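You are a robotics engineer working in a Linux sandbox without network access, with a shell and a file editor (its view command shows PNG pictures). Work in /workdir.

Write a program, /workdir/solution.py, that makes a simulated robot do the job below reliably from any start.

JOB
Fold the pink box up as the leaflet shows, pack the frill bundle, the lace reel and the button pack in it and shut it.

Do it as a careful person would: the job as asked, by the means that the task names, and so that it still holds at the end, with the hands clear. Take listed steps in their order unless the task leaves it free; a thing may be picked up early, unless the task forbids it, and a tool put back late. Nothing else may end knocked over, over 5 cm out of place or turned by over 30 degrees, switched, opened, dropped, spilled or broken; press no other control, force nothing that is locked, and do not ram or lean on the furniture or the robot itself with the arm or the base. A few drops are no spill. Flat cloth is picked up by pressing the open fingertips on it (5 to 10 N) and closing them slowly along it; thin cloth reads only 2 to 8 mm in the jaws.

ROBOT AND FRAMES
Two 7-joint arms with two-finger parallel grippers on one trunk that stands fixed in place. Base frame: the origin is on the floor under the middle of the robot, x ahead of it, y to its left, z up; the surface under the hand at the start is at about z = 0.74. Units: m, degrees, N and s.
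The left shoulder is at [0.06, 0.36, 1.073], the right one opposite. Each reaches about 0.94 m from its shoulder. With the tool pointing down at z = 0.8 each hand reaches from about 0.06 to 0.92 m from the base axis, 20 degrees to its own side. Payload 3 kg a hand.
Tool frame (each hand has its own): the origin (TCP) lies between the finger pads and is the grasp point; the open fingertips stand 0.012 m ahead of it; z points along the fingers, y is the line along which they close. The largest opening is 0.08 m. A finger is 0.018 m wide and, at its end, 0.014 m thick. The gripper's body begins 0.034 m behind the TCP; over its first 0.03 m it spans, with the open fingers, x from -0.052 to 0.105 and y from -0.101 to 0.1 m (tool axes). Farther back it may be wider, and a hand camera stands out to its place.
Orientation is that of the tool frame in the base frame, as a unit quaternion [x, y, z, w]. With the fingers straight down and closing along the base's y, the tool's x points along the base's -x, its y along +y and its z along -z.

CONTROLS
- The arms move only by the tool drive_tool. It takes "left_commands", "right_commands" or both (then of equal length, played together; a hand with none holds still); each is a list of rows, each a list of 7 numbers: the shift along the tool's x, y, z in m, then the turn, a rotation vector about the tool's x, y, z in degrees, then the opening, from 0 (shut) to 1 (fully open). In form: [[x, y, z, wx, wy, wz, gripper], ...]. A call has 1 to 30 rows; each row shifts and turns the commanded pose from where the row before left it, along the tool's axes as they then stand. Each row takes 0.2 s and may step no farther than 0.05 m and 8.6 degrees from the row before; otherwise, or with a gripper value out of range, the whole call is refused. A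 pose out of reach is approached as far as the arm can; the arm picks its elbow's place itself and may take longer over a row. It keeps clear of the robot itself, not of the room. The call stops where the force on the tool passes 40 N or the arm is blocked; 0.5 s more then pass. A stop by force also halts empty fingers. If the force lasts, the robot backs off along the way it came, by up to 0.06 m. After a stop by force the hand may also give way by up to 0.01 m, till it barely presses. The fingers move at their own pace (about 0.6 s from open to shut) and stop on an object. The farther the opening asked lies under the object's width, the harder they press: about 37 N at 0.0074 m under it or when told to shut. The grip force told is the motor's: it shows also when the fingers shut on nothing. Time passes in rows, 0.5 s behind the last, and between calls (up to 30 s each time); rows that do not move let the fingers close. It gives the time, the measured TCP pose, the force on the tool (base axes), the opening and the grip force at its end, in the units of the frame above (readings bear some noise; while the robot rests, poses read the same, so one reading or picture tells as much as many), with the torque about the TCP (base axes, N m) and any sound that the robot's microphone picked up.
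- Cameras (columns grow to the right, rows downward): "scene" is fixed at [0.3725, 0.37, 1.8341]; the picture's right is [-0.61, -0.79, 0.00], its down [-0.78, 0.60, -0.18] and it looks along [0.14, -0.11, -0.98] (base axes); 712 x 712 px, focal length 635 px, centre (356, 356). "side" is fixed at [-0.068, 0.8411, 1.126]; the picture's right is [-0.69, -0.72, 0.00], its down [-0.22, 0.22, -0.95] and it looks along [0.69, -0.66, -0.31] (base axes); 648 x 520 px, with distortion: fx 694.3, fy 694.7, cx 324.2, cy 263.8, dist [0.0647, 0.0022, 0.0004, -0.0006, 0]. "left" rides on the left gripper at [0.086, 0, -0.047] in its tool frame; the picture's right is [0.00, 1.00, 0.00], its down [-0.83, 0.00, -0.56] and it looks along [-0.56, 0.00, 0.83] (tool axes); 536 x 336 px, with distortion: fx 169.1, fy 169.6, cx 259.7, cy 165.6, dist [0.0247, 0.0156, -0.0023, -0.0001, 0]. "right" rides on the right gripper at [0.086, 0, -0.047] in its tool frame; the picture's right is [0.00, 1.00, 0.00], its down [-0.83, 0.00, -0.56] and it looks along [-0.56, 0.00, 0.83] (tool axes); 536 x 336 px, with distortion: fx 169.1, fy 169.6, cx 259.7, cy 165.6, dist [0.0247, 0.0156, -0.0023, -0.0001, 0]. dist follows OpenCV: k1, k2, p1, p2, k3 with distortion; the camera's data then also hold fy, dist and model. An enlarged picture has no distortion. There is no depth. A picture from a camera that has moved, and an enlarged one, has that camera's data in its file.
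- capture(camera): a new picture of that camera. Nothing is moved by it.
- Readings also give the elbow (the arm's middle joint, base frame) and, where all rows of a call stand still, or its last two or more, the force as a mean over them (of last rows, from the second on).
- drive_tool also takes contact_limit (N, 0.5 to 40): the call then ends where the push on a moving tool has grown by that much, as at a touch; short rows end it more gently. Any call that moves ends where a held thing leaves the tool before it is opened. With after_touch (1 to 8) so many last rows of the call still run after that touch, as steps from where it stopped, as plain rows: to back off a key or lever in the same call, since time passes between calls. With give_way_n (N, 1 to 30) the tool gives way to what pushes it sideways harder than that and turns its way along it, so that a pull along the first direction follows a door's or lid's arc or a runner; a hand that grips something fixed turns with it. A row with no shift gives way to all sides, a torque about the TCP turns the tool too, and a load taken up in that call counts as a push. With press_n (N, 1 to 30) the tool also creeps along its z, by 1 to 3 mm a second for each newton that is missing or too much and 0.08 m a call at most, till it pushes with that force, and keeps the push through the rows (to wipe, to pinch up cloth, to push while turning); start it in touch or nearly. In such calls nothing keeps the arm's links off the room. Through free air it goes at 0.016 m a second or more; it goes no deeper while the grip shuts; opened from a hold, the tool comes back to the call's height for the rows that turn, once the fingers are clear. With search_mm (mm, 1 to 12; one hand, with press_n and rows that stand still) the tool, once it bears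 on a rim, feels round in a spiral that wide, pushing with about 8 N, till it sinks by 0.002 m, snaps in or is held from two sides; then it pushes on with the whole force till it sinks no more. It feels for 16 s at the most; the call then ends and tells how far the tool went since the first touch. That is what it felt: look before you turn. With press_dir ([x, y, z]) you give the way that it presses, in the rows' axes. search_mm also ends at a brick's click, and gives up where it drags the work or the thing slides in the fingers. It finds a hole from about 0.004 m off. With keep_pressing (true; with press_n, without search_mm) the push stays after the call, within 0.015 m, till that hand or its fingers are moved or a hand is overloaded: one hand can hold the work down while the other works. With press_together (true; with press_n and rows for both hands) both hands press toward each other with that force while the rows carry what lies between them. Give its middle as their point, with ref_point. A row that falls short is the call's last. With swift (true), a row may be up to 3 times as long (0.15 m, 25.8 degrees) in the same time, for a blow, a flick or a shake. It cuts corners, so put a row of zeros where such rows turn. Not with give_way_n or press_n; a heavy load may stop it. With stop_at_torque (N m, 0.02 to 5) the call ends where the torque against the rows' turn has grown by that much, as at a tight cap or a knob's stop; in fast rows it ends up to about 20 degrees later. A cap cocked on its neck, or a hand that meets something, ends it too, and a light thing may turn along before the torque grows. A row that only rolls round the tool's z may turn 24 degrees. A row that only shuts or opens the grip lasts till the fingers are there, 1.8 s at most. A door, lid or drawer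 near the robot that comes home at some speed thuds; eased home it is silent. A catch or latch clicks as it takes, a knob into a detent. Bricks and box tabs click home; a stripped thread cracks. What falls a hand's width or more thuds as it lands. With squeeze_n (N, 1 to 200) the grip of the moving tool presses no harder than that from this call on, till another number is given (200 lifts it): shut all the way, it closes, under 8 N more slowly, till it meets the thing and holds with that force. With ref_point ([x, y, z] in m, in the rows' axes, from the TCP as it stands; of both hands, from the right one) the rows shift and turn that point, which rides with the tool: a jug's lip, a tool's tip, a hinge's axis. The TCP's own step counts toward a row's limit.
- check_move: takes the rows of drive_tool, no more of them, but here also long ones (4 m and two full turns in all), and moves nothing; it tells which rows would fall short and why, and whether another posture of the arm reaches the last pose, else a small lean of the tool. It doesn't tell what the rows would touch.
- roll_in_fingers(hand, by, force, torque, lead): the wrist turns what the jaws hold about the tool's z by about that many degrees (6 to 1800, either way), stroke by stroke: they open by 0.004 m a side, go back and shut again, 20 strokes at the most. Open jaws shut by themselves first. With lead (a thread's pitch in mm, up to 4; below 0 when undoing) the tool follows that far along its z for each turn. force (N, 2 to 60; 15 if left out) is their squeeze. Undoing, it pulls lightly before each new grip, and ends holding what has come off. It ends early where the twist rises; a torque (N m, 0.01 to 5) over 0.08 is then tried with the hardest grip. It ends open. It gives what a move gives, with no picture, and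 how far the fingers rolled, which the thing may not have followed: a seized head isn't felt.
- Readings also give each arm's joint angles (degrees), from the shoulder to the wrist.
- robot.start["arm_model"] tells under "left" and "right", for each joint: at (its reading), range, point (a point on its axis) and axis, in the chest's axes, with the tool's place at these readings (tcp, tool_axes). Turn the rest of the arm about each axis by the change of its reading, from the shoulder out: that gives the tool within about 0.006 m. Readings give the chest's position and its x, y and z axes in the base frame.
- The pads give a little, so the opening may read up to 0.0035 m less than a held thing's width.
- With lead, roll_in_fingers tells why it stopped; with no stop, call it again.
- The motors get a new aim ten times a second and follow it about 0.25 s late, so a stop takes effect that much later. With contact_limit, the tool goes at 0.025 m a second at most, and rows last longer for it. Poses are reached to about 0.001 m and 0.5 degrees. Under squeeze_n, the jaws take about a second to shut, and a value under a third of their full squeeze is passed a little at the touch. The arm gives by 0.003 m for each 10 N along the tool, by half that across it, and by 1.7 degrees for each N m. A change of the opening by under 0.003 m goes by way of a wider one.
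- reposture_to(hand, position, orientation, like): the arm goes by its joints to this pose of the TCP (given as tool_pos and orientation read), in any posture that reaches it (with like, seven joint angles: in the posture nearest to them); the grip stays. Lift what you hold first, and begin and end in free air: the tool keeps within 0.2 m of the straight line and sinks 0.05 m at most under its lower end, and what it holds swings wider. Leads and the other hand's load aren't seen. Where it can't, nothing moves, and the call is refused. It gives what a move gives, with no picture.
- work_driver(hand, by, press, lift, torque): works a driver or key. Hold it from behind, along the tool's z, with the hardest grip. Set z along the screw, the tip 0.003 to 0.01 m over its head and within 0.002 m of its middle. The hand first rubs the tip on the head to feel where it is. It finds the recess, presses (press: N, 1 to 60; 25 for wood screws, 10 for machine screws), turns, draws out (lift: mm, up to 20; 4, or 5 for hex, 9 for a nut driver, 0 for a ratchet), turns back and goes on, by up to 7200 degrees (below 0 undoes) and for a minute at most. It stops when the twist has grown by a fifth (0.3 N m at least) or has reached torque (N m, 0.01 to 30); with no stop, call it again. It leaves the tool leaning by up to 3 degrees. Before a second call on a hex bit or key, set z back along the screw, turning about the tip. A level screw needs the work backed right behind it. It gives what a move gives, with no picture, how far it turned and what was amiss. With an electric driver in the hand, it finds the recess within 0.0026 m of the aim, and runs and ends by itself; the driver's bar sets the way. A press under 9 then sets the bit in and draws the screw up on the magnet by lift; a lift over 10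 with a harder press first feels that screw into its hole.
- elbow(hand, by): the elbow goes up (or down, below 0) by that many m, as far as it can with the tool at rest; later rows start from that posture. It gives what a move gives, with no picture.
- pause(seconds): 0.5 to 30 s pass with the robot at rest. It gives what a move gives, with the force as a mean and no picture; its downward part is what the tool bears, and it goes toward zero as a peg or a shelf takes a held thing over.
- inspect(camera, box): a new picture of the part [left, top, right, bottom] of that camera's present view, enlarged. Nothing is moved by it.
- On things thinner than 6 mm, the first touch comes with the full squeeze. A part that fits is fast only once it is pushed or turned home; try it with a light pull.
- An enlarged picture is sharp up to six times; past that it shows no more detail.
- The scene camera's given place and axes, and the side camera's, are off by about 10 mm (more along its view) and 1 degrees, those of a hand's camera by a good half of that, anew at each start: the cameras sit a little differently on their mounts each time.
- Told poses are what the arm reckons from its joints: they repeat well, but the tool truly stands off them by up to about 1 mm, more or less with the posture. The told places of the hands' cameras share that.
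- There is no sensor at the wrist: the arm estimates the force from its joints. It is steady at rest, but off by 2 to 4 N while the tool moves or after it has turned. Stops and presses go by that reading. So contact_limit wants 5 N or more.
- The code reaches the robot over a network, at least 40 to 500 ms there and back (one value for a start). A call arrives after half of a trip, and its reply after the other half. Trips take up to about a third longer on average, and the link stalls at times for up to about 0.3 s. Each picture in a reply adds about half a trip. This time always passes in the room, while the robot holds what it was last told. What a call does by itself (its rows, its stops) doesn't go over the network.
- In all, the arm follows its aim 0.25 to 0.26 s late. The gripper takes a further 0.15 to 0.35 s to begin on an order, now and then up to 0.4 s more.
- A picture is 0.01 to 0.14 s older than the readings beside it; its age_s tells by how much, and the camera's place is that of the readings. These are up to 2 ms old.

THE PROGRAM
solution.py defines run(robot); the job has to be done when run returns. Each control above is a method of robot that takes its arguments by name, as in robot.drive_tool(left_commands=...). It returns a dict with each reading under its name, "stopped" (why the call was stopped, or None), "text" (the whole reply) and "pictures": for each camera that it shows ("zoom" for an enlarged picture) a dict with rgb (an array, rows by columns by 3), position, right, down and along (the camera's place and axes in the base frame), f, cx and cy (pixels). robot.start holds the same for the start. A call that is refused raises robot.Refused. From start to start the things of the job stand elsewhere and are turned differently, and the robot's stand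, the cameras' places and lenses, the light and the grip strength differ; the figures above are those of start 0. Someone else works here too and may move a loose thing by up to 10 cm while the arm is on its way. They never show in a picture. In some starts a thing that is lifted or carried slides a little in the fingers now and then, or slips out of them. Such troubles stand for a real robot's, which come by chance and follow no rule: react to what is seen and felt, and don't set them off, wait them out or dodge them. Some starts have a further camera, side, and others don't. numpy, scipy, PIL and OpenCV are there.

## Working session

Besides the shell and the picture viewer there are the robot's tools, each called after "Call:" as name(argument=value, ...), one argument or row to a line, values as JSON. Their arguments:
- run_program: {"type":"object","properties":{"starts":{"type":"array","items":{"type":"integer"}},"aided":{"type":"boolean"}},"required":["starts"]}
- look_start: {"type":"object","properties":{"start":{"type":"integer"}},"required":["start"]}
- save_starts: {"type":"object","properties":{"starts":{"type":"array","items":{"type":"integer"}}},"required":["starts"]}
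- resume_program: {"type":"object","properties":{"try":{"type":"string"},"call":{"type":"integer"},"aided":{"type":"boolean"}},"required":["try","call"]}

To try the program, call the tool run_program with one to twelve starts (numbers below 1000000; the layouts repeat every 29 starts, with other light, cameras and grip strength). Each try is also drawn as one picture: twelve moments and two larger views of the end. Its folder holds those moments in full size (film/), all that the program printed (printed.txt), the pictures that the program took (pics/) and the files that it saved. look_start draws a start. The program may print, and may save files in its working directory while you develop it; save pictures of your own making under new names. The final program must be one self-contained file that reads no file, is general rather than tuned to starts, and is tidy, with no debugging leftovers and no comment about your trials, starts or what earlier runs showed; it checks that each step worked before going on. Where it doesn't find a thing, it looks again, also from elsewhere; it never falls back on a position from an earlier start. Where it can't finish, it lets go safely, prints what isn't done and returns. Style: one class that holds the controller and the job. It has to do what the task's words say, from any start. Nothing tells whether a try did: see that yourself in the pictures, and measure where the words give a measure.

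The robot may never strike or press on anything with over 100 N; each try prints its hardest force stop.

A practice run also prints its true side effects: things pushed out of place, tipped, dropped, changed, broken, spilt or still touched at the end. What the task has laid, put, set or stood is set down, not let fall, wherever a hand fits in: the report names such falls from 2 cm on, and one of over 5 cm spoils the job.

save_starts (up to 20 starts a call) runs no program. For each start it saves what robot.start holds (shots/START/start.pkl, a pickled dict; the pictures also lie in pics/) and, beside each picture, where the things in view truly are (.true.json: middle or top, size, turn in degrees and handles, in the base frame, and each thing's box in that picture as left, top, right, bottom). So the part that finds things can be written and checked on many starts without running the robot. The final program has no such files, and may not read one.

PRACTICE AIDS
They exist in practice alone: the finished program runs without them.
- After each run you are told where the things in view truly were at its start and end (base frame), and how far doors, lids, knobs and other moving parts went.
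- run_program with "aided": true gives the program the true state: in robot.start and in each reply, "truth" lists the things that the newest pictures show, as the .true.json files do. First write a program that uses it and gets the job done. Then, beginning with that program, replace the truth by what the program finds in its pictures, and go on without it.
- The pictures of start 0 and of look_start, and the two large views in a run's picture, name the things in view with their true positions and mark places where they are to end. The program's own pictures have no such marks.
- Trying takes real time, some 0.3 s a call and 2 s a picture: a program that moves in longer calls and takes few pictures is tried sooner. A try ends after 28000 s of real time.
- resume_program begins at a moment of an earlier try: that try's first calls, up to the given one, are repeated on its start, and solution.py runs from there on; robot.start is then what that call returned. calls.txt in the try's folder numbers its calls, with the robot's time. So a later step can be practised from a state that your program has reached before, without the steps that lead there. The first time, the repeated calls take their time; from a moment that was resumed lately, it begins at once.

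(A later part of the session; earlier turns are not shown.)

View /workdir/w/v.png

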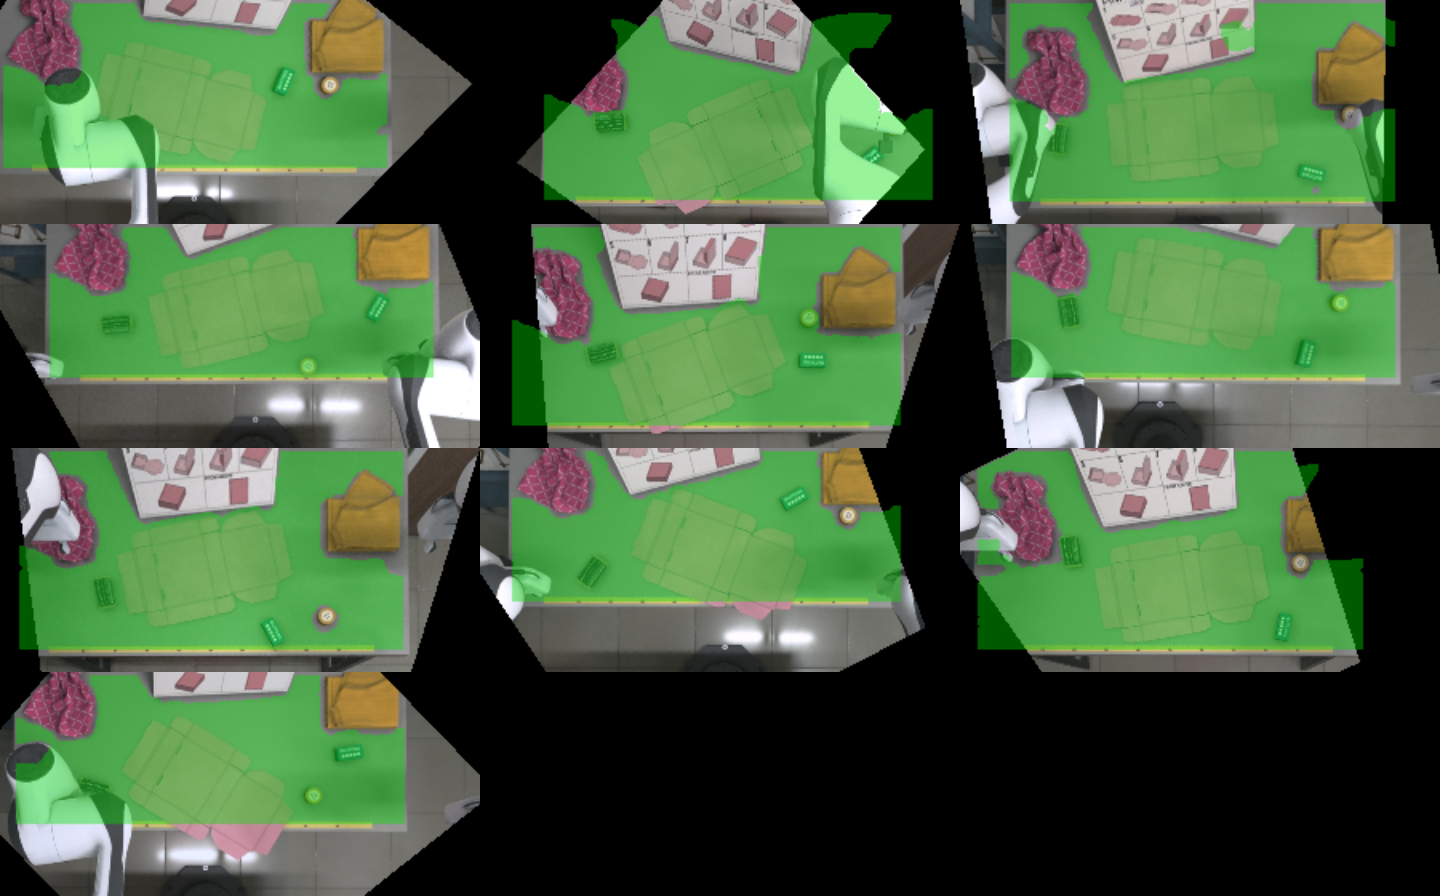

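```bash
cd /workdir && ls f w && cat f/a_head.py f/a2_model.py f/b_motion.py
```

```text
f:
a2_model.py
a_head.py
b_motion.py
c_vision.py
d_survey.py
data.py
off.py
p1.py
t1.py
t2.py
t3.py
t4.py
t5.py

w:
blank.png
close.py
close2.py
close3.py
e1.py
e10.py
e11.py
e12.py
e13.py
e14.py
e15.py
e16.py
e17.py
e2.py
e3.py
e4.py
e5.py
e6.py
e7.py
e8.py
e9.py
flap.py
front.py
geo.py
leaf.png
lib.py
lib2.py
lid.py
m0.png
m1.png
m2.png
mk.sh
mont.py
rect.npy
rect.png
rect.py
top.py
v.png
v.py
"""Folds the pink mailer box, packs frill bundle, lace reel and button pack in it and shuts it.

Lengths are in mm and angles in degrees. Poses of the fingertips are given in the box frame: its
origin lies on the table under the middle of the box's base, X points toward the robot, Y toward
the lid and Z up. The arm at the front wall's end is FRONT, the one at the lid's end is LID.
"""
import cv2
import numpy as np
from scipy import ndimage
from scipy.spatial.transform import Rotation

EX, EY, EZ = np.eye(3)
TABLE = 740.0
ARMS = FRONT, LID = -1, 1
SIDES = FAR, NEAR = -1, 1
HANDS = ('left', 'right')
TIP = 12.0
FINGER = 14.0
HALF_PAD = 9.0
HALF_CARD = 1.33


def sin(angle):
    return np.sin(np.radians(angle))


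def cos(angle):
    return np.cos(np.radians(angle))


def vec(*values):
    return np.array(values, float)


def turn(rotation_vector):
    return Rotation.from_rotvec(rotation_vector, degrees=True).as_matrix()


def turn_between(first, second):
    return Rotation.from_matrix(first.T @ second).as_rotvec(degrees=True)


def wrap(angle, period=360.0):
    return (angle + period / 2) % period - period / 2


def tool_pose(tip, along, camera, gap=None):
    """TCP, tool axes and opening for fingertips at tip that point along, the hand camera on the given side."""
    z = along / np.linalg.norm(along)
    x = camera - z * (camera @ z)
    x = x / np.linalg.norm(x)
    return tip - TIP * z, np.column_stack([x, np.cross(z, x), z]), gap


def heading(angle):
    return vec(cos(angle), sin(angle))


def underside(angle):
    """The outer normal of a panel that has been raised by angle, as (out, up)."""
    return vec(sin(angle), -cos(angle))


def leading_corner(angle, lean, length, lap):
    """Where, as (out, up) from the crease, the corner of a leaning finger is that pushes a panel from outside."""
    edge = length * heading(angle) + HALF_CARD * underside(angle)
    return edge - lap * (vec(sin(lean), cos(lean)) if angle + lean < 90 else heading(angle))


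def mirrored(half):
    return half + [(-x, y) for x, y in reversed(half)]


def blank_panels():
    """Each panel of the flat blank: its parent, a point on its crease, the way out from there, its outline."""
    panels = {
        'base': (None, (0, 0), (0, 0), mirrored([(101.5, -81.5), (101.5, 81.5)])),
        'front wall': ('base', (0, -81.5), (0, -1), mirrored([(102.2, -134.5), (102.2, -81.5)])),
        'wall top': ('front wall', (0, -134.5), (0, -1), mirrored([(98, -141.3), (98, -134.5)])),
        'inner wall': ('wall top', (0, -141.3), (0, -1), mirrored(
            [(38, -191.4), (39, -194.4), (72, -194.4), (73, -191.4), (94.6, -191.4), (98, -141.3)])),
        'back wall': ('base', (0, 81.5), (0, 1), mirrored([(100.7, 81.5), (100.7, 134.7)])),
        'lid': ('back wall', (0, 134.7), (0, 1), mirrored([(97.2, 134.7), (97.2, 287.7)])),
        'flap': ('lid', (0, 287.7), (0, 1), mirrored([(91.3, 287.7), (79.3, 332)])),
    }
    wing = [(97.2, 141.7), (105, 143.2), (112, 148), (123.2, 159.2), (132, 173), (140.8, 190.2), (140.8, 263), (97.2, 281)]
    ear = [(104.2, 78.3), (104.2, 137.8), (141.3, 137.8), (151.3, 117.8), (151.3, 78.3)]
    for side in (FAR, NEAR):
        wall = [(101.5, -78.3), (153.4, -78.3), (153.4, 78.3), (101.5, 78.3)]
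        panels['side', side] = 'base', (side * 101.5, 0), (side, 0), vec(*wall) * (side, 1)
        panels['wing', side] = 'lid', (side * 97.2, 0), (side, 0), vec(*wing) * (side, 1)
        for end in (FRONT, LID):
            panels['ear', side, end] = ('side', side), (0, end * 78.3), (0, end), vec(*ear) * (side, end)
    return panels


def spaced(outline, spacing):
    """Points along a closed outline, its corners among them."""
    corners = vec(*outline)
    return np.vstack([np.linspace(start, end, int(np.linalg.norm(end - start) / spacing) + 1, endpoint=False)
                      for start, end in zip(corners, np.roll(corners, -1, axis=0))])


PANELS = blank_panels()
PANEL_RIMS = [spaced(panel[3], 6) for panel in PANELS.values()]
CREASES = list(PANELS)[1:]
CREASE_AXES = np.cross([(*PANELS[name][2], 0) for name in CREASES], EZ)
MOUNT_SPREAD = vec(6, 6, 6, 0.6, 0.6, 0.6)
BOX = 'pink box'
ITEM_HEIGHT = 20.0
ITEMS = {'frill bundle': (100, 52), 'lace reel': (52, 52), 'button pack': (80, 40)}
ITEM_OUTLINES = {
    'frill bundle': mirrored([(41, -24), (41, 24)]),
    'lace reel': [(26 * cos(angle), 26 * sin(angle)) for angle in range(0, 360, 15)],
    'button pack': mirrored([(40, -20), (40, 20)]),
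}
CELL = 5
MAP = np.stack(np.meshgrid(np.arange(200, 900, CELL), np.arange(-750, 750, CELL), [TABLE], indexing='ij'), axis=-1)[:, :, 0]

class BoxPacker:
    def __init__(self, robot):
        self.robot = robot
        self.reading = robot.start
        self.hand = {FRONT: 'left', LID: 'right'}
        self.aim = {hand: self.measured(hand) for hand in HANDS}
        self.opening = {hand: self.reading[hand + '_finger_gap'] * 1000 for hand in HANDS}
        self.clicks = 0
        self.white = {}
        self.box = np.zeros(3 + len(CREASES))
        self.items = {}
        self.mounts = {camera: np.zeros(6) for camera in ('scene', *HANDS)}
        self.set_frame((470, 0, 180))

    # ---------------------------------------------------------------- frames and poses

    def set_frame(self, place):
        """Puts the box frame at (x, y, yaw); it is mirrored if the lid lies to the robot's left."""
        self.place = vec(*place)
        self.origin = vec(place[0], place[1], TABLE)
        self.axes = turn(EZ * place[2]) @ self.handedness()

    def handedness(self):
        return np.diag([1 if self.hand[LID] == 'right' else -1, 1, 1])

    def pose(self, tip, along=-EZ, camera=EX, gap=None):
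        return tool_pose(self.origin + self.axes @ vec(*tip), self.axes @ along, self.axes @ camera, gap)

    def shifted(self, arm, by=(0, 0, 0), gap=None):
        position, axes = self.aim[self.hand[arm]]
        return position + self.axes @ vec(*by), axes, gap

    def pitched(self, pose, angle, pivot):
        """A pose turned about the line along X through pivot."""
        spin = self.axes @ turn(EX * angle) @ self.axes.T
        centre = self.origin + self.axes @ vec(*pivot)
        return centre + spin @ (pose[0] - centre), spin @ pose[1], pose[2]

    def measured(self, hand):
        return (vec(*self.reading[hand + '_tool_pos']) * 1000,
                Rotation.from_quat(self.reading[hand + '_orientation']).as_matrix())

    def tip(self, arm):
        position, axes = self.measured(self.hand[arm])
        return self.axes.T @ (position + TIP * axes[:, 2] - self.origin)

    def gap(self, arm):
        return self.reading[self.hand[arm] + '_finger_gap'] * 1000

    def force(self, arm):
        return self.axes.T @ vec(*self.reading[self.hand[arm] + '_contact_force'])

    # ---------------------------------------------------------------- motion

    def interpolate(self, hand, path, step, swing):
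        (position, axes), gap, poses = self.aim[hand], self.opening[hand], []
        for target, target_axes, new_gap in path:
            gap = gap if new_gap is None else new_gap
            spin = turn_between(axes, target_axes)
            count = int(np.ceil(max(np.linalg.norm(target - position) / step, np.linalg.norm(spin) / swing, 0.5) - 1e-6))
            poses += [(position + (target - position) * part, axes @ turn(spin * part), gap)
                      for part in np.arange(1, count + 1) / count]
            position, axes = target, target_axes
        return poses

    def move_both(self, front, lid, step=45, swing=8, still=0, **options):
        """Plays the two arms' paths together; raises RuntimeError if they are not gone to their ends."""
        paths = {self.hand[arm]: self.interpolate(self.hand[arm], path, step, swing)
                 for arm, path in ((FRONT, front), (LID, lid)) if path}
        length = max(map(len, paths.values())) + still
        for first in range(0, length, 30):
            commands = {}
            for hand, poses in paths.items():
                rows = commands[hand + '_commands'] = []
                for index in range(first, min(first + 30, length)):
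                    (position, axes), (target, target_axes, gap) = self.aim[hand], poses[min(index, len(poses) - 1)]
                    rows.append([*map(float, axes.T @ (target - position) / 1000),
                                 *map(float, turn_between(axes, target_axes)), float(np.clip(gap / 80, 0, 1))])
                    self.aim[hand], self.opening[hand] = (target, target_axes), gap
            self.reading = self.robot.drive_tool(**commands, **options)
            self.clicks += self.reading['text'].count('click')
            stopped, short = self.reading['stopped'], 'short' in self.reading['text']
            for hand in HANDS:
                if stopped or hand in paths and (short or self.strayed(hand)):
                    self.aim[hand] = self.measured(hand)
            if stopped and 'contact_limit' in options:
                return
            if stopped or short:
                raise RuntimeError(stopped or 'a pose is out of reach')

    def move(self, arm, *path, **options):
        self.move_both(*((path, ()) if arm == FRONT else ((), path)), **options)

    def strayed(self, hand):
        """True if a hand that nothing pushes is not where it was sent."""
        (position, axes), (target, target_axes) = self.measured(hand), self.aim[hand]
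        free = np.linalg.norm(self.reading[hand + '_contact_force']) < 5
        return free and (np.linalg.norm(position - target) > 4 or np.linalg.norm(turn_between(axes, target_axes)) > 2)

    def wait(self, seconds):
        self.reading = self.robot.pause(seconds=seconds)
        self.clicks += self.reading['text'].count('click')

    def move_pair(self, path, **options):
        """Moves both arms; path(arm) gives the poses of each."""
        self.move_both(path(FRONT), path(LID), **options)

    def grip(self, arm, thinnest, thickest, **options):
        self.move(arm, self.shifted(arm, gap=0), **options)
        if not thinnest <= self.gap(arm) <= thickest:
            raise RuntimeError(f'the fingers shut at {self.gap(arm):.0f} mm')

    def let_go(self, arm):
        self.move(arm, self.shifted(arm, gap=30))
        self.move(arm, self.shifted(arm, (0, 0, 75)))

    def feel_table(self, pose_at):
        """Sets both hands' tips on the table, pose_at(arm, height), and returns heights that just clear it."""
        self.move_pair(lambda arm: [pose_at(arm, 6)], step=8)
        self.move_pair(lambda arm: [pose_at(arm, -1.2)], step=3)
        felt = {arm: self.tip(arm)[2] for arm in ARMS}
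        if max(felt.values()) > 2.2:
            raise RuntimeError('a finger came down on something')
        heights = {arm: (felt[arm] if felt[arm] > -0.7 else 0.4) + 0.6 for arm in ARMS}
        self.move_pair(lambda arm: [pose_at(arm, heights[arm])])
        return heights

    def withdraw(self):
        """Frees both hands from whatever they touch and lifts them."""
        for arm in ARMS:
            hand = self.hand[arm]
            self.aim[hand] = position, axes = self.measured(hand)
            if self.tip(arm)[2] < 140:
                back = position - 25 * axes[:, 2]
                for pose in ((position, axes, min(80, self.gap(arm) + 16)), (back, axes, None),
                             (vec(*back[:2], TABLE + 170), axes, None)):
                    try:
                        self.move(arm, pose, step=15)
                    except RuntimeError as trouble:
                        print(f'While drawing the {hand} hand back: {trouble}')
```

```bash
cd /workdir && cat f/c_vision.py f/d_survey.py
```

```text
    # ---------------------------------------------------------------- pictures

    def take(self, camera):
        picture = self.robot.capture(camera=camera)['pictures'][camera]
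        view = {'camera': camera, 'position': vec(*picture['position']) * 1000,
                'axes': vec(picture['right'], picture['down'], picture['along']),
                'focal': vec(picture['f'], picture.get('fy', picture['f'])),
                'centre': vec(picture['cx'], picture['cy']) - 0.5, 'dist': picture.get('dist', [0] * 5)}
        rgb = cv2.GaussianBlur(picture['rgb'].astype(np.float32), (0, 0), 0.7) + 1
        if camera not in self.white:
            self.white[camera] = self.table_colour(view, rgb)
        view['rgb'] = rgb / self.white[camera]
        if camera in HANDS:
            view['rgb'][self.own_fingers(view, rgb.shape[:2])] = np.nan
        return view

    def table_colour(self, view, rgb):
        spots = self.project(view, MAP[::2, ::2]).reshape(-1, 2)
        colours = np.column_stack([self.sample(rgb[..., channel], spots) for channel in range(3)])
        colours = colours[np.isfinite(colours[:, 0])]
        grey = colours[np.ptp(colours, axis=1) < 0.2 * colours.max(axis=1)]
        return np.median(grey[grey[:, 1] >= np.median(grey[:, 1]) * 0.8], axis=0).astype(np.float32)

    def own_fingers(self, view, size):
        """The part of a hand camera's picture that the gripper itself fills."""
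        position, axes = self.measured(view['camera'])
        half = self.reading[view['camera'] + '_finger_gap'] * 500
        parts = [[(x * wide, side * (half + y), z) for x in (-1, 1) for wide, y, z in
                  ((12, -4, 15), (12, 18, 15), (14, 31, -20), (14, 31, -36), (14, -4, -36))] for side in (-1, 1)]
        parts.append([(x, y, -31) for x in (-30, 30) for y in (-75, 75)] + [(0, y, -60) for y in (-75, 75)])
        mask = np.zeros(size, np.uint8)
        for corners in parts:
            pixels = self.project(view, position + vec(*corners) @ axes.T)
            cv2.fillConvexPoly(mask, cv2.convexHull(pixels.astype(np.int32)), 1)
        return mask > 0

    def project(self, view, points, mount=None):
        """Pixels of base-frame points; mount is the camera's shift and turn from where it is said to be."""
        mount = self.mounts[view['camera']] if mount is None else mount
        local = ((points - view['position']) @ view['axes'].T - mount[:3]) @ turn(mount[3:])
        x, y = np.moveaxis(np.clip(local[..., :2] / np.maximum(local[..., 2:], 1), -2.5, 2.5), -1, 0)
        k1, k2, p1, p2, k3 = view['dist']
        r2 = x * x + y * y
        scale = 1 + r2 * (k1 + r2 * (k2 + r2 * k3)) + 2 * (p1 * y + p2 * x)
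        return np.stack([x * scale + p2 * r2, y * scale + p1 * r2], axis=-1) * view['focal'] + view['centre']

    @staticmethod
    def sample(image, pixels):
        return ndimage.map_coordinates(image, [pixels[..., 1], pixels[..., 0]], order=1, cval=np.nan)

    @staticmethod
    def likeness(view, thing):
        """From 0 to 1, how much each pixel has the thing's colour; NaN where the gripper hides the view."""
        if thing not in view:
            red, green, blue = np.moveaxis(view['rgb'], -1, 0)
            total = red + green + blue
            if thing == BOX:
                pink = (red - 2 * green + blue) / total / 0.14
                value = np.minimum(pink, 5 - 2 * pink)
            elif thing == 'lace reel':
                value = (np.minimum(red, green) - blue) / total / 0.15 - 0.2
            elif thing == 'button pack':
                value = (np.minimum(green, blue) - red) / total / 0.2
            else:
                bright = np.nan_to_num(total, nan=3)
                ground, dots = ndimage.grey_opening(bright, 5), ndimage.grey_closing(bright, 5)
                around = ndimage.uniform_filter(ndimage.grey_closing(ground, 61), 31)
                value = (0.64 - (2 * ground - dots) / around) / 0.25 - 10 * np.maximum(red - blue, 0) / total
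            view[thing] = np.clip(value, 0, 1)
        return view[thing]

    # ---------------------------------------------------------------- finding things

    def frames(self, thing, state):
        """Axes and origin of each plate of a thing whose state is x, y, yaw and its creases' angles."""
        axes = turn(EZ * state[2]) @ self.handedness()
        if thing != BOX:
            return axes[None], vec(state[0], state[1], TABLE + ITEM_HEIGHT / 2)[None]
        placed = {'base': (axes, vec(state[0], state[1], TABLE + HALF_CARD))}
        for name, bend in zip(CREASES, turn(CREASE_AXES * state[3:, None])):
            parent, crease = PANELS[name][0], vec(*PANELS[name][1], 0)
            axes, origin = placed[parent]
            placed[name] = axes @ bend, origin + axes @ (crease - bend @ crease)
        return tuple(np.array(part) for part in zip(*placed.values()))

    def rims(self, thing, state, view):
        """Points along the edges of the thing's coloured faces: in their plates' axes, and the plate of each."""
        if thing != BOX:
            loops = [np.insert(spaced(ITEM_OUTLINES[thing], 4), 2, face * ITEM_HEIGHT / 2, axis=1) for face in (-1, 1)]
            plates = [0, 0]
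        else:
            axes, origins = self.frames(thing, state)
            facing = np.sign(np.sum((view['position'] - origins) * axes[:, :, 2], axis=1))
            loops = [np.insert(rim, 2, face * depth, axis=1)
                     for rim, face in zip(PANEL_RIMS, facing) for depth in (0, HALF_CARD)]
            plates = np.arange(len(loops)) // 2
        tangents = np.vstack([np.roll(loop, -1, axis=0) - loop for loop in loops])
        return np.vstack(loops) + tangents / 2, tangents, np.repeat(plates, [len(loop) for loop in loops])

    def placed(self, thing, state, points, plates):
        axes, origins = self.frames(thing, state)
        return np.einsum('nij,nj->ni', axes[plates], points) + origins[plates]

    def silhouette(self, thing, state, view):
        """The thing's mask in a view, three times enlarged."""
        points, tangents, plates = self.rims(thing, state, view)
        pixels = self.project(view, self.placed(thing, state, points - tangents / 2, plates))
        mask = np.zeros(np.multiply(view['rgb'].shape[:2], 3), np.uint8)
        for plate in np.unique(plates):
            hull = cv2.convexHull(np.round((pixels[plates == plate] * 3 + 1) * 8).astype(np.int32))
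            cv2.fillConvexPoly(mask, hull, 1, shift=3)
        return mask

    def contour(self, thing, state, view, reach):
        """Points of the thing's outline in a view, their outward normals, and where the picture has that edge."""
        points, tangents, plates = self.rims(thing, state, view)
        pixels = self.project(view, self.placed(thing, state, points, plates))
        ahead = self.project(view, self.placed(thing, state, points + tangents / 2, plates)) - pixels
        length = np.linalg.norm(ahead, axis=1)
        normals = ahead[:, ::-1] * (1, -1) / (length[:, None] + 1e-9)
        across = pixels[:, None] + normals[:, None] * vec(-2.5, -0.8, 0.8, 2.5)[:, None]
        covered = ndimage.map_coordinates(self.silhouette(thing, state, view), (across * 3 + 1).T[::-1], order=0, cval=1).T
        outward = (covered == (1, 1, 0, 0)).all(axis=1) * 1 - (covered == (0, 0, 1, 1)).all(axis=1)
        normals *= outward[:, None]
        offsets = np.arange(-reach - 1.5, reach + 1.6, 0.5)
        profile = self.sample(self.likeness(view, thing), pixels[:, None] + normals[:, None] * offsets[:, None])
        keep = (outward != 0) & (length > 0.2) & np.isfinite(profile).all(axis=1)
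        drop, offsets = (profile[keep, :-6] - profile[keep, 6:]), offsets[3:-3]
        best = np.argmax(drop * (1 - 0.4 * (offsets / reach) ** 2), axis=1)
        weight = np.maximum(drop - 0.6 * drop[np.arange(len(drop)), best, None], 0)
        weight *= np.abs(offsets - offsets[best, None]) < 2.1
        shift = np.where(drop[np.arange(len(drop)), best] > 0.3, weight @ offsets / (weight.sum(axis=1) + 1e-9), np.nan)
        return points[keep], plates[keep], normals[keep], pixels[keep] + normals[keep] * shift[:, None], shift

    def fit(self, thing, state, spread, views, cameras=(), reaches=(9, 6, 4, 3, 3)):
        """Fits a state, known to about spread, to the thing's outline; the named cameras' mounts are fitted too.

        Returns the state and the share of the outline that the pictures bear out.
        """
        size = len(state)
        prior = np.concatenate([state, *(self.mounts[camera] for camera in cameras)])
        spread = np.concatenate([spread, *(MOUNT_SPREAD * (1 if camera in HANDS else 2) for camera in cameras)])
        values = prior.copy()

        def misfit(values, matches):
            mounts = dict(zip(cameras, values[size:].reshape(-1, 6)))
            axes, origins = self.frames(thing, values[:size])
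            parts = []
            for view, (points, plates, normals, seen) in zip(views, matches):
                world = np.einsum('nij,nj->ni', axes[plates], points) + origins[plates]
                parts.append(np.sum((self.project(view, world, mounts.get(view['camera'])) - seen) * normals, axis=1))
            return np.concatenate(parts)

        for reach in reaches:
            contours = [self.contour(thing, values[:size], view, reach) for view in views]
            matches = [[part[np.isfinite(found[-1])] for part in found[:-1]] for found in contours]
            for _ in range(2):
                errors = misfit(values, matches)
                slopes = np.column_stack([misfit(values + step, matches) - errors for step in np.diag(spread / 100)]) * 100
                weights = 1 / (1 + (errors / (reach / 3)) ** 2) ** 2 / (reach / 3) ** 2
                change = np.linalg.solve(slopes.T * weights @ slopes + np.eye(len(values)),
                                         (prior - values) / spread - slopes.T * weights @ errors)
                values = values + change * spread
            self.mounts.update(zip(cameras, values[size:].reshape(-1, 6)))
        return values[:size], self.borne_out(thing, values[:size], views)

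    def borne_out(self, thing, state, views):
        shifts = np.concatenate([self.contour(thing, state, view, 3)[-1] for view in views])
        return np.sum(np.abs(shifts) < 1.5) / max(len(shifts), 30)

    def search(self, thing, state, views, spots, yaws):
        """The spot and yaw at which the thing's colour is on it and not around it, and how well (up to 1)."""
        home = np.concatenate([(0, 0, 0), state[3:]])
        if thing == BOX:
            points, _, plates = self.rims(thing, state, views[0])
            rim = self.placed(thing, home, points, plates)
            middles = np.array([rim[plates == plate].mean(axis=0) for plate in np.unique(plates)])
            inside = (rim + 0.3 * (middles[plates] - rim))[::23]
            hull = rim[cv2.convexHull(rim[:, :2].astype(np.float32), returnPoints=False)[:, 0]]
            outside = np.insert(spaced(hull[:, :2] + 25 * np.sign(hull[:, :2]), 60), 2, TABLE, axis=1)
        else:
            rim = spaced(ITEM_OUTLINES[thing], 25)[::2 if thing == 'lace reel' else 1]
            inside = np.insert(rim * (1 - 8 / np.ptp(rim, axis=0)), 2, TABLE + ITEM_HEIGHT, axis=1)
            outside = np.insert(rim * (1 + 30 / np.ptp(rim, axis=0)), 2, TABLE + ITEM_HEIGHT / 2, axis=1)
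            if thing == 'lace reel':
                outside = np.vstack([outside, inside[::2] * (0.5, 0.5, 1)])
        best = state, -np.inf
        for yaw in yaws:
            world = np.vstack([inside, outside]) @ turn(EZ * yaw).T + np.insert(spots, 2, 0, axis=1)[:, None]
            total, count = 0, 0.3
            for view in views:
                seen = self.sample(self.likeness(view, thing), self.project(view, world))
                on, around = seen[:, :len(inside)], seen[:, len(inside):]
                known = np.isfinite(on).mean(axis=1) * np.isfinite(around).mean(axis=1)
                means = [np.nansum(part, axis=1) / (np.isfinite(part).sum(axis=1) + 1e-6) for part in (on, around)]
                total, count = total + known * (means[0] - means[1]), count + known
            scores = total / count
            if scores.max() > best[1]:
                best = np.concatenate([spots[scores.argmax()], [yaw], state[3:]]), scores.max()
        return best

    @staticmethod
    def spots_around(place, reach, spacing):
        offsets = np.arange(-reach, reach + 1, spacing)
        return np.stack(np.meshgrid(place[0] + offsets, place[1] + offsets), axis=-1).reshape(-1, 2)

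    def find_item(self, name, views, spots):
        """The item's x, y and yaw if it shows at one of the spots, else None."""
        yaws = [0] if name == 'lace reel' else range(0, 180, 20)
        state, _ = self.search(name, np.zeros(3), views, spots, yaws)
        yaws = [0] if name == 'lace reel' else state[2] + np.arange(-16, 17, 4)
        state, score = self.search(name, state, views, self.spots_around(state, 12, 2), yaws)
        state, _ = self.fit(name, state, vec(3, 3, 4), views, reaches=(5, 4, 3))
        self.score = score
        return state if score > 0.35 else None

    # ---------------------------------------------------------------- the table

    def overview(self):
        """Views of the whole table, with the hands high over its two ends."""
        self.move_pair(lambda arm: [tool_pose(vec(420, 450 * self.side_of(arm), TABLE + 290), -EZ - EX / 4, -EX, 80)], still=3)
        return [self.take(camera) for camera in (*HANDS, 'scene')]

    def side_of(self, arm):
        return 1 if self.hand[arm] == 'left' else -1

    def survey(self):
        """Finds the flat blank, and from it how the cameras truly sit. Returns the views."""
        spots = MAP[20:-20:5, 60:-60:5, :2].reshape(-1, 2)
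        spread = np.concatenate([(30, 30, 10), np.full(len(CREASES), 0.01)])
        for _ in range(4):
            for mount in self.mounts.values():
                mount[:] = 0
            views = self.overview()
            rough, _ = self.search(BOX, np.zeros_like(self.box), views, spots, range(0, 360, 12))
            middle = rough[:2] + 70 * heading(rough[2] + 90)
            x = np.clip(middle[0], 470, 600)
            for back, apart, height, sideways in ((40, 190, 230, False), (0, 170, 200, True)):
                self.move_pair(lambda arm: [tool_pose(
                    vec(x - back, middle[1] + apart * self.side_of(arm), TABLE + height),
                    -EZ, self.side_of(arm) * EY if sideways else -EX)], still=3)
                views += [self.take(hand) for hand in HANDS]
            close, fits = views[3:], []
            for yaw in (rough[2], rough[2] + 180):
                near = self.spots_around(middle - 70 * heading(yaw + 90), 42, 7)
                state, _ = self.search(BOX, rough, close, near, yaw + np.arange(-12, 13, 3))
                fits.append(self.fit(BOX, state, spread, close, reaches=(14, 10, 7, 5)))
            state = max(fits, key=lambda found: found[1])[0]
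            self.box, _ = self.fit(BOX, state, spread, close, HANDS, (9, 6, 4, 3, 3, 3))
            if all(self.borne_out(BOX, self.box, [view]) > 0.6 for view in close):
                self.fit(BOX, self.box, spread / 1e4, views[2:3], ['scene'], (25, 18, 12, 9, 6, 4, 3))
                if cos(self.box[2]) > 0:
                    self.hand = {FRONT: 'right', LID: 'left'}
                self.set_frame(self.box[:3])
                return views
            print('The views of the blank disagree; looking again.')
        raise RuntimeError('the flat box was not found')

    def footprint(self, outline, place, margin=0):
        """The cells of the table's map that an outline at (x, y, yaw) covers."""
        corners = vec(*outline) @ turn(EZ * place[2])[:2, :2].T + place[:2]
        cells = np.zeros(MAP.shape[:2], np.uint8)
        cv2.fillPoly(cells, [np.round((corners - MAP[0, 0, :2])[:, ::-1] / CELL).astype(np.int32)], 1)
        return self.clearance(cells > 0) <= margin

    @staticmethod
    def clearance(blocked):
        return cv2.distanceTransform((~blocked).astype(np.uint8), cv2.DIST_L2, 5) * CELL

    def item_cells(self, name, margin=0):
        length, width = ITEMS[name]
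        outline = ITEM_OUTLINES[name] if length == width else mirrored([(length / 2, -width / 2), (length / 2, width / 2)])
        return self.footprint(outline, self.items[name], margin)

    def from_above(self, view):
        pixels = self.project(view, MAP)
        return np.log([self.sample(view['rgb'][..., channel], pixels) for channel in range(3)])

    def map_table(self, views):
        """Finds the table by the tape along its edge, the items on it, and the cells where nothing else lies."""
        tape, bare = np.zeros((2, *MAP.shape[:2]), bool)
        for view in views:
            red, green, blue = colour = self.from_above(view)
            sharp = np.linalg.norm(MAP - view['position'], axis=2) < 1.7 * (view['position'][2] - TABLE)
            even = np.hypot(*np.gradient(green)) < 0.035
            tape |= sharp & (green - blue > 0.35) & (np.abs(red - green) < 0.2) & (green > -0.4)
            bare |= ndimage.binary_opening(sharp & even & (np.ptp(colour, axis=0) < 0.16) & (green > -0.6), np.ones((5, 5)))
        row = tape.sum(axis=1).argmax()
        if tape[row].sum() * CELL < 400:
            raise RuntimeError("the table's edge was not made out")
        ends = np.percentile(MAP[row, tape[row], 1], (1, 99))
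        self.edge = MAP[row, 0, 0] - 20
        self.table = (MAP[..., 0] > self.edge + 20) & (MAP[..., 1] > ends[0] - 110) & (MAP[..., 1] < ends[1] + 110)
        hand_views = [view for view in views if view['camera'] in HANDS]
        for name in ITEMS:
            self.items[name] = self.find_item(name, hand_views, MAP[::2, ::2][self.table[::2, ::2], :2])
            if self.items[name] is None:
                self.seek(name)
        bare |= np.any([self.footprint(panel[3], self.box, 15) for panel in PANELS.values()], axis=0)
        bare |= np.any([self.item_cells(name, 12) for name in ITEMS], axis=0) | (MAP[..., 0] < self.edge + 45)
        parts, _ = ndimage.label(bare & self.table)
        self.bare = ndimage.binary_closing(parts == np.bincount(parts[parts > 0]).argmax(), iterations=2)
```

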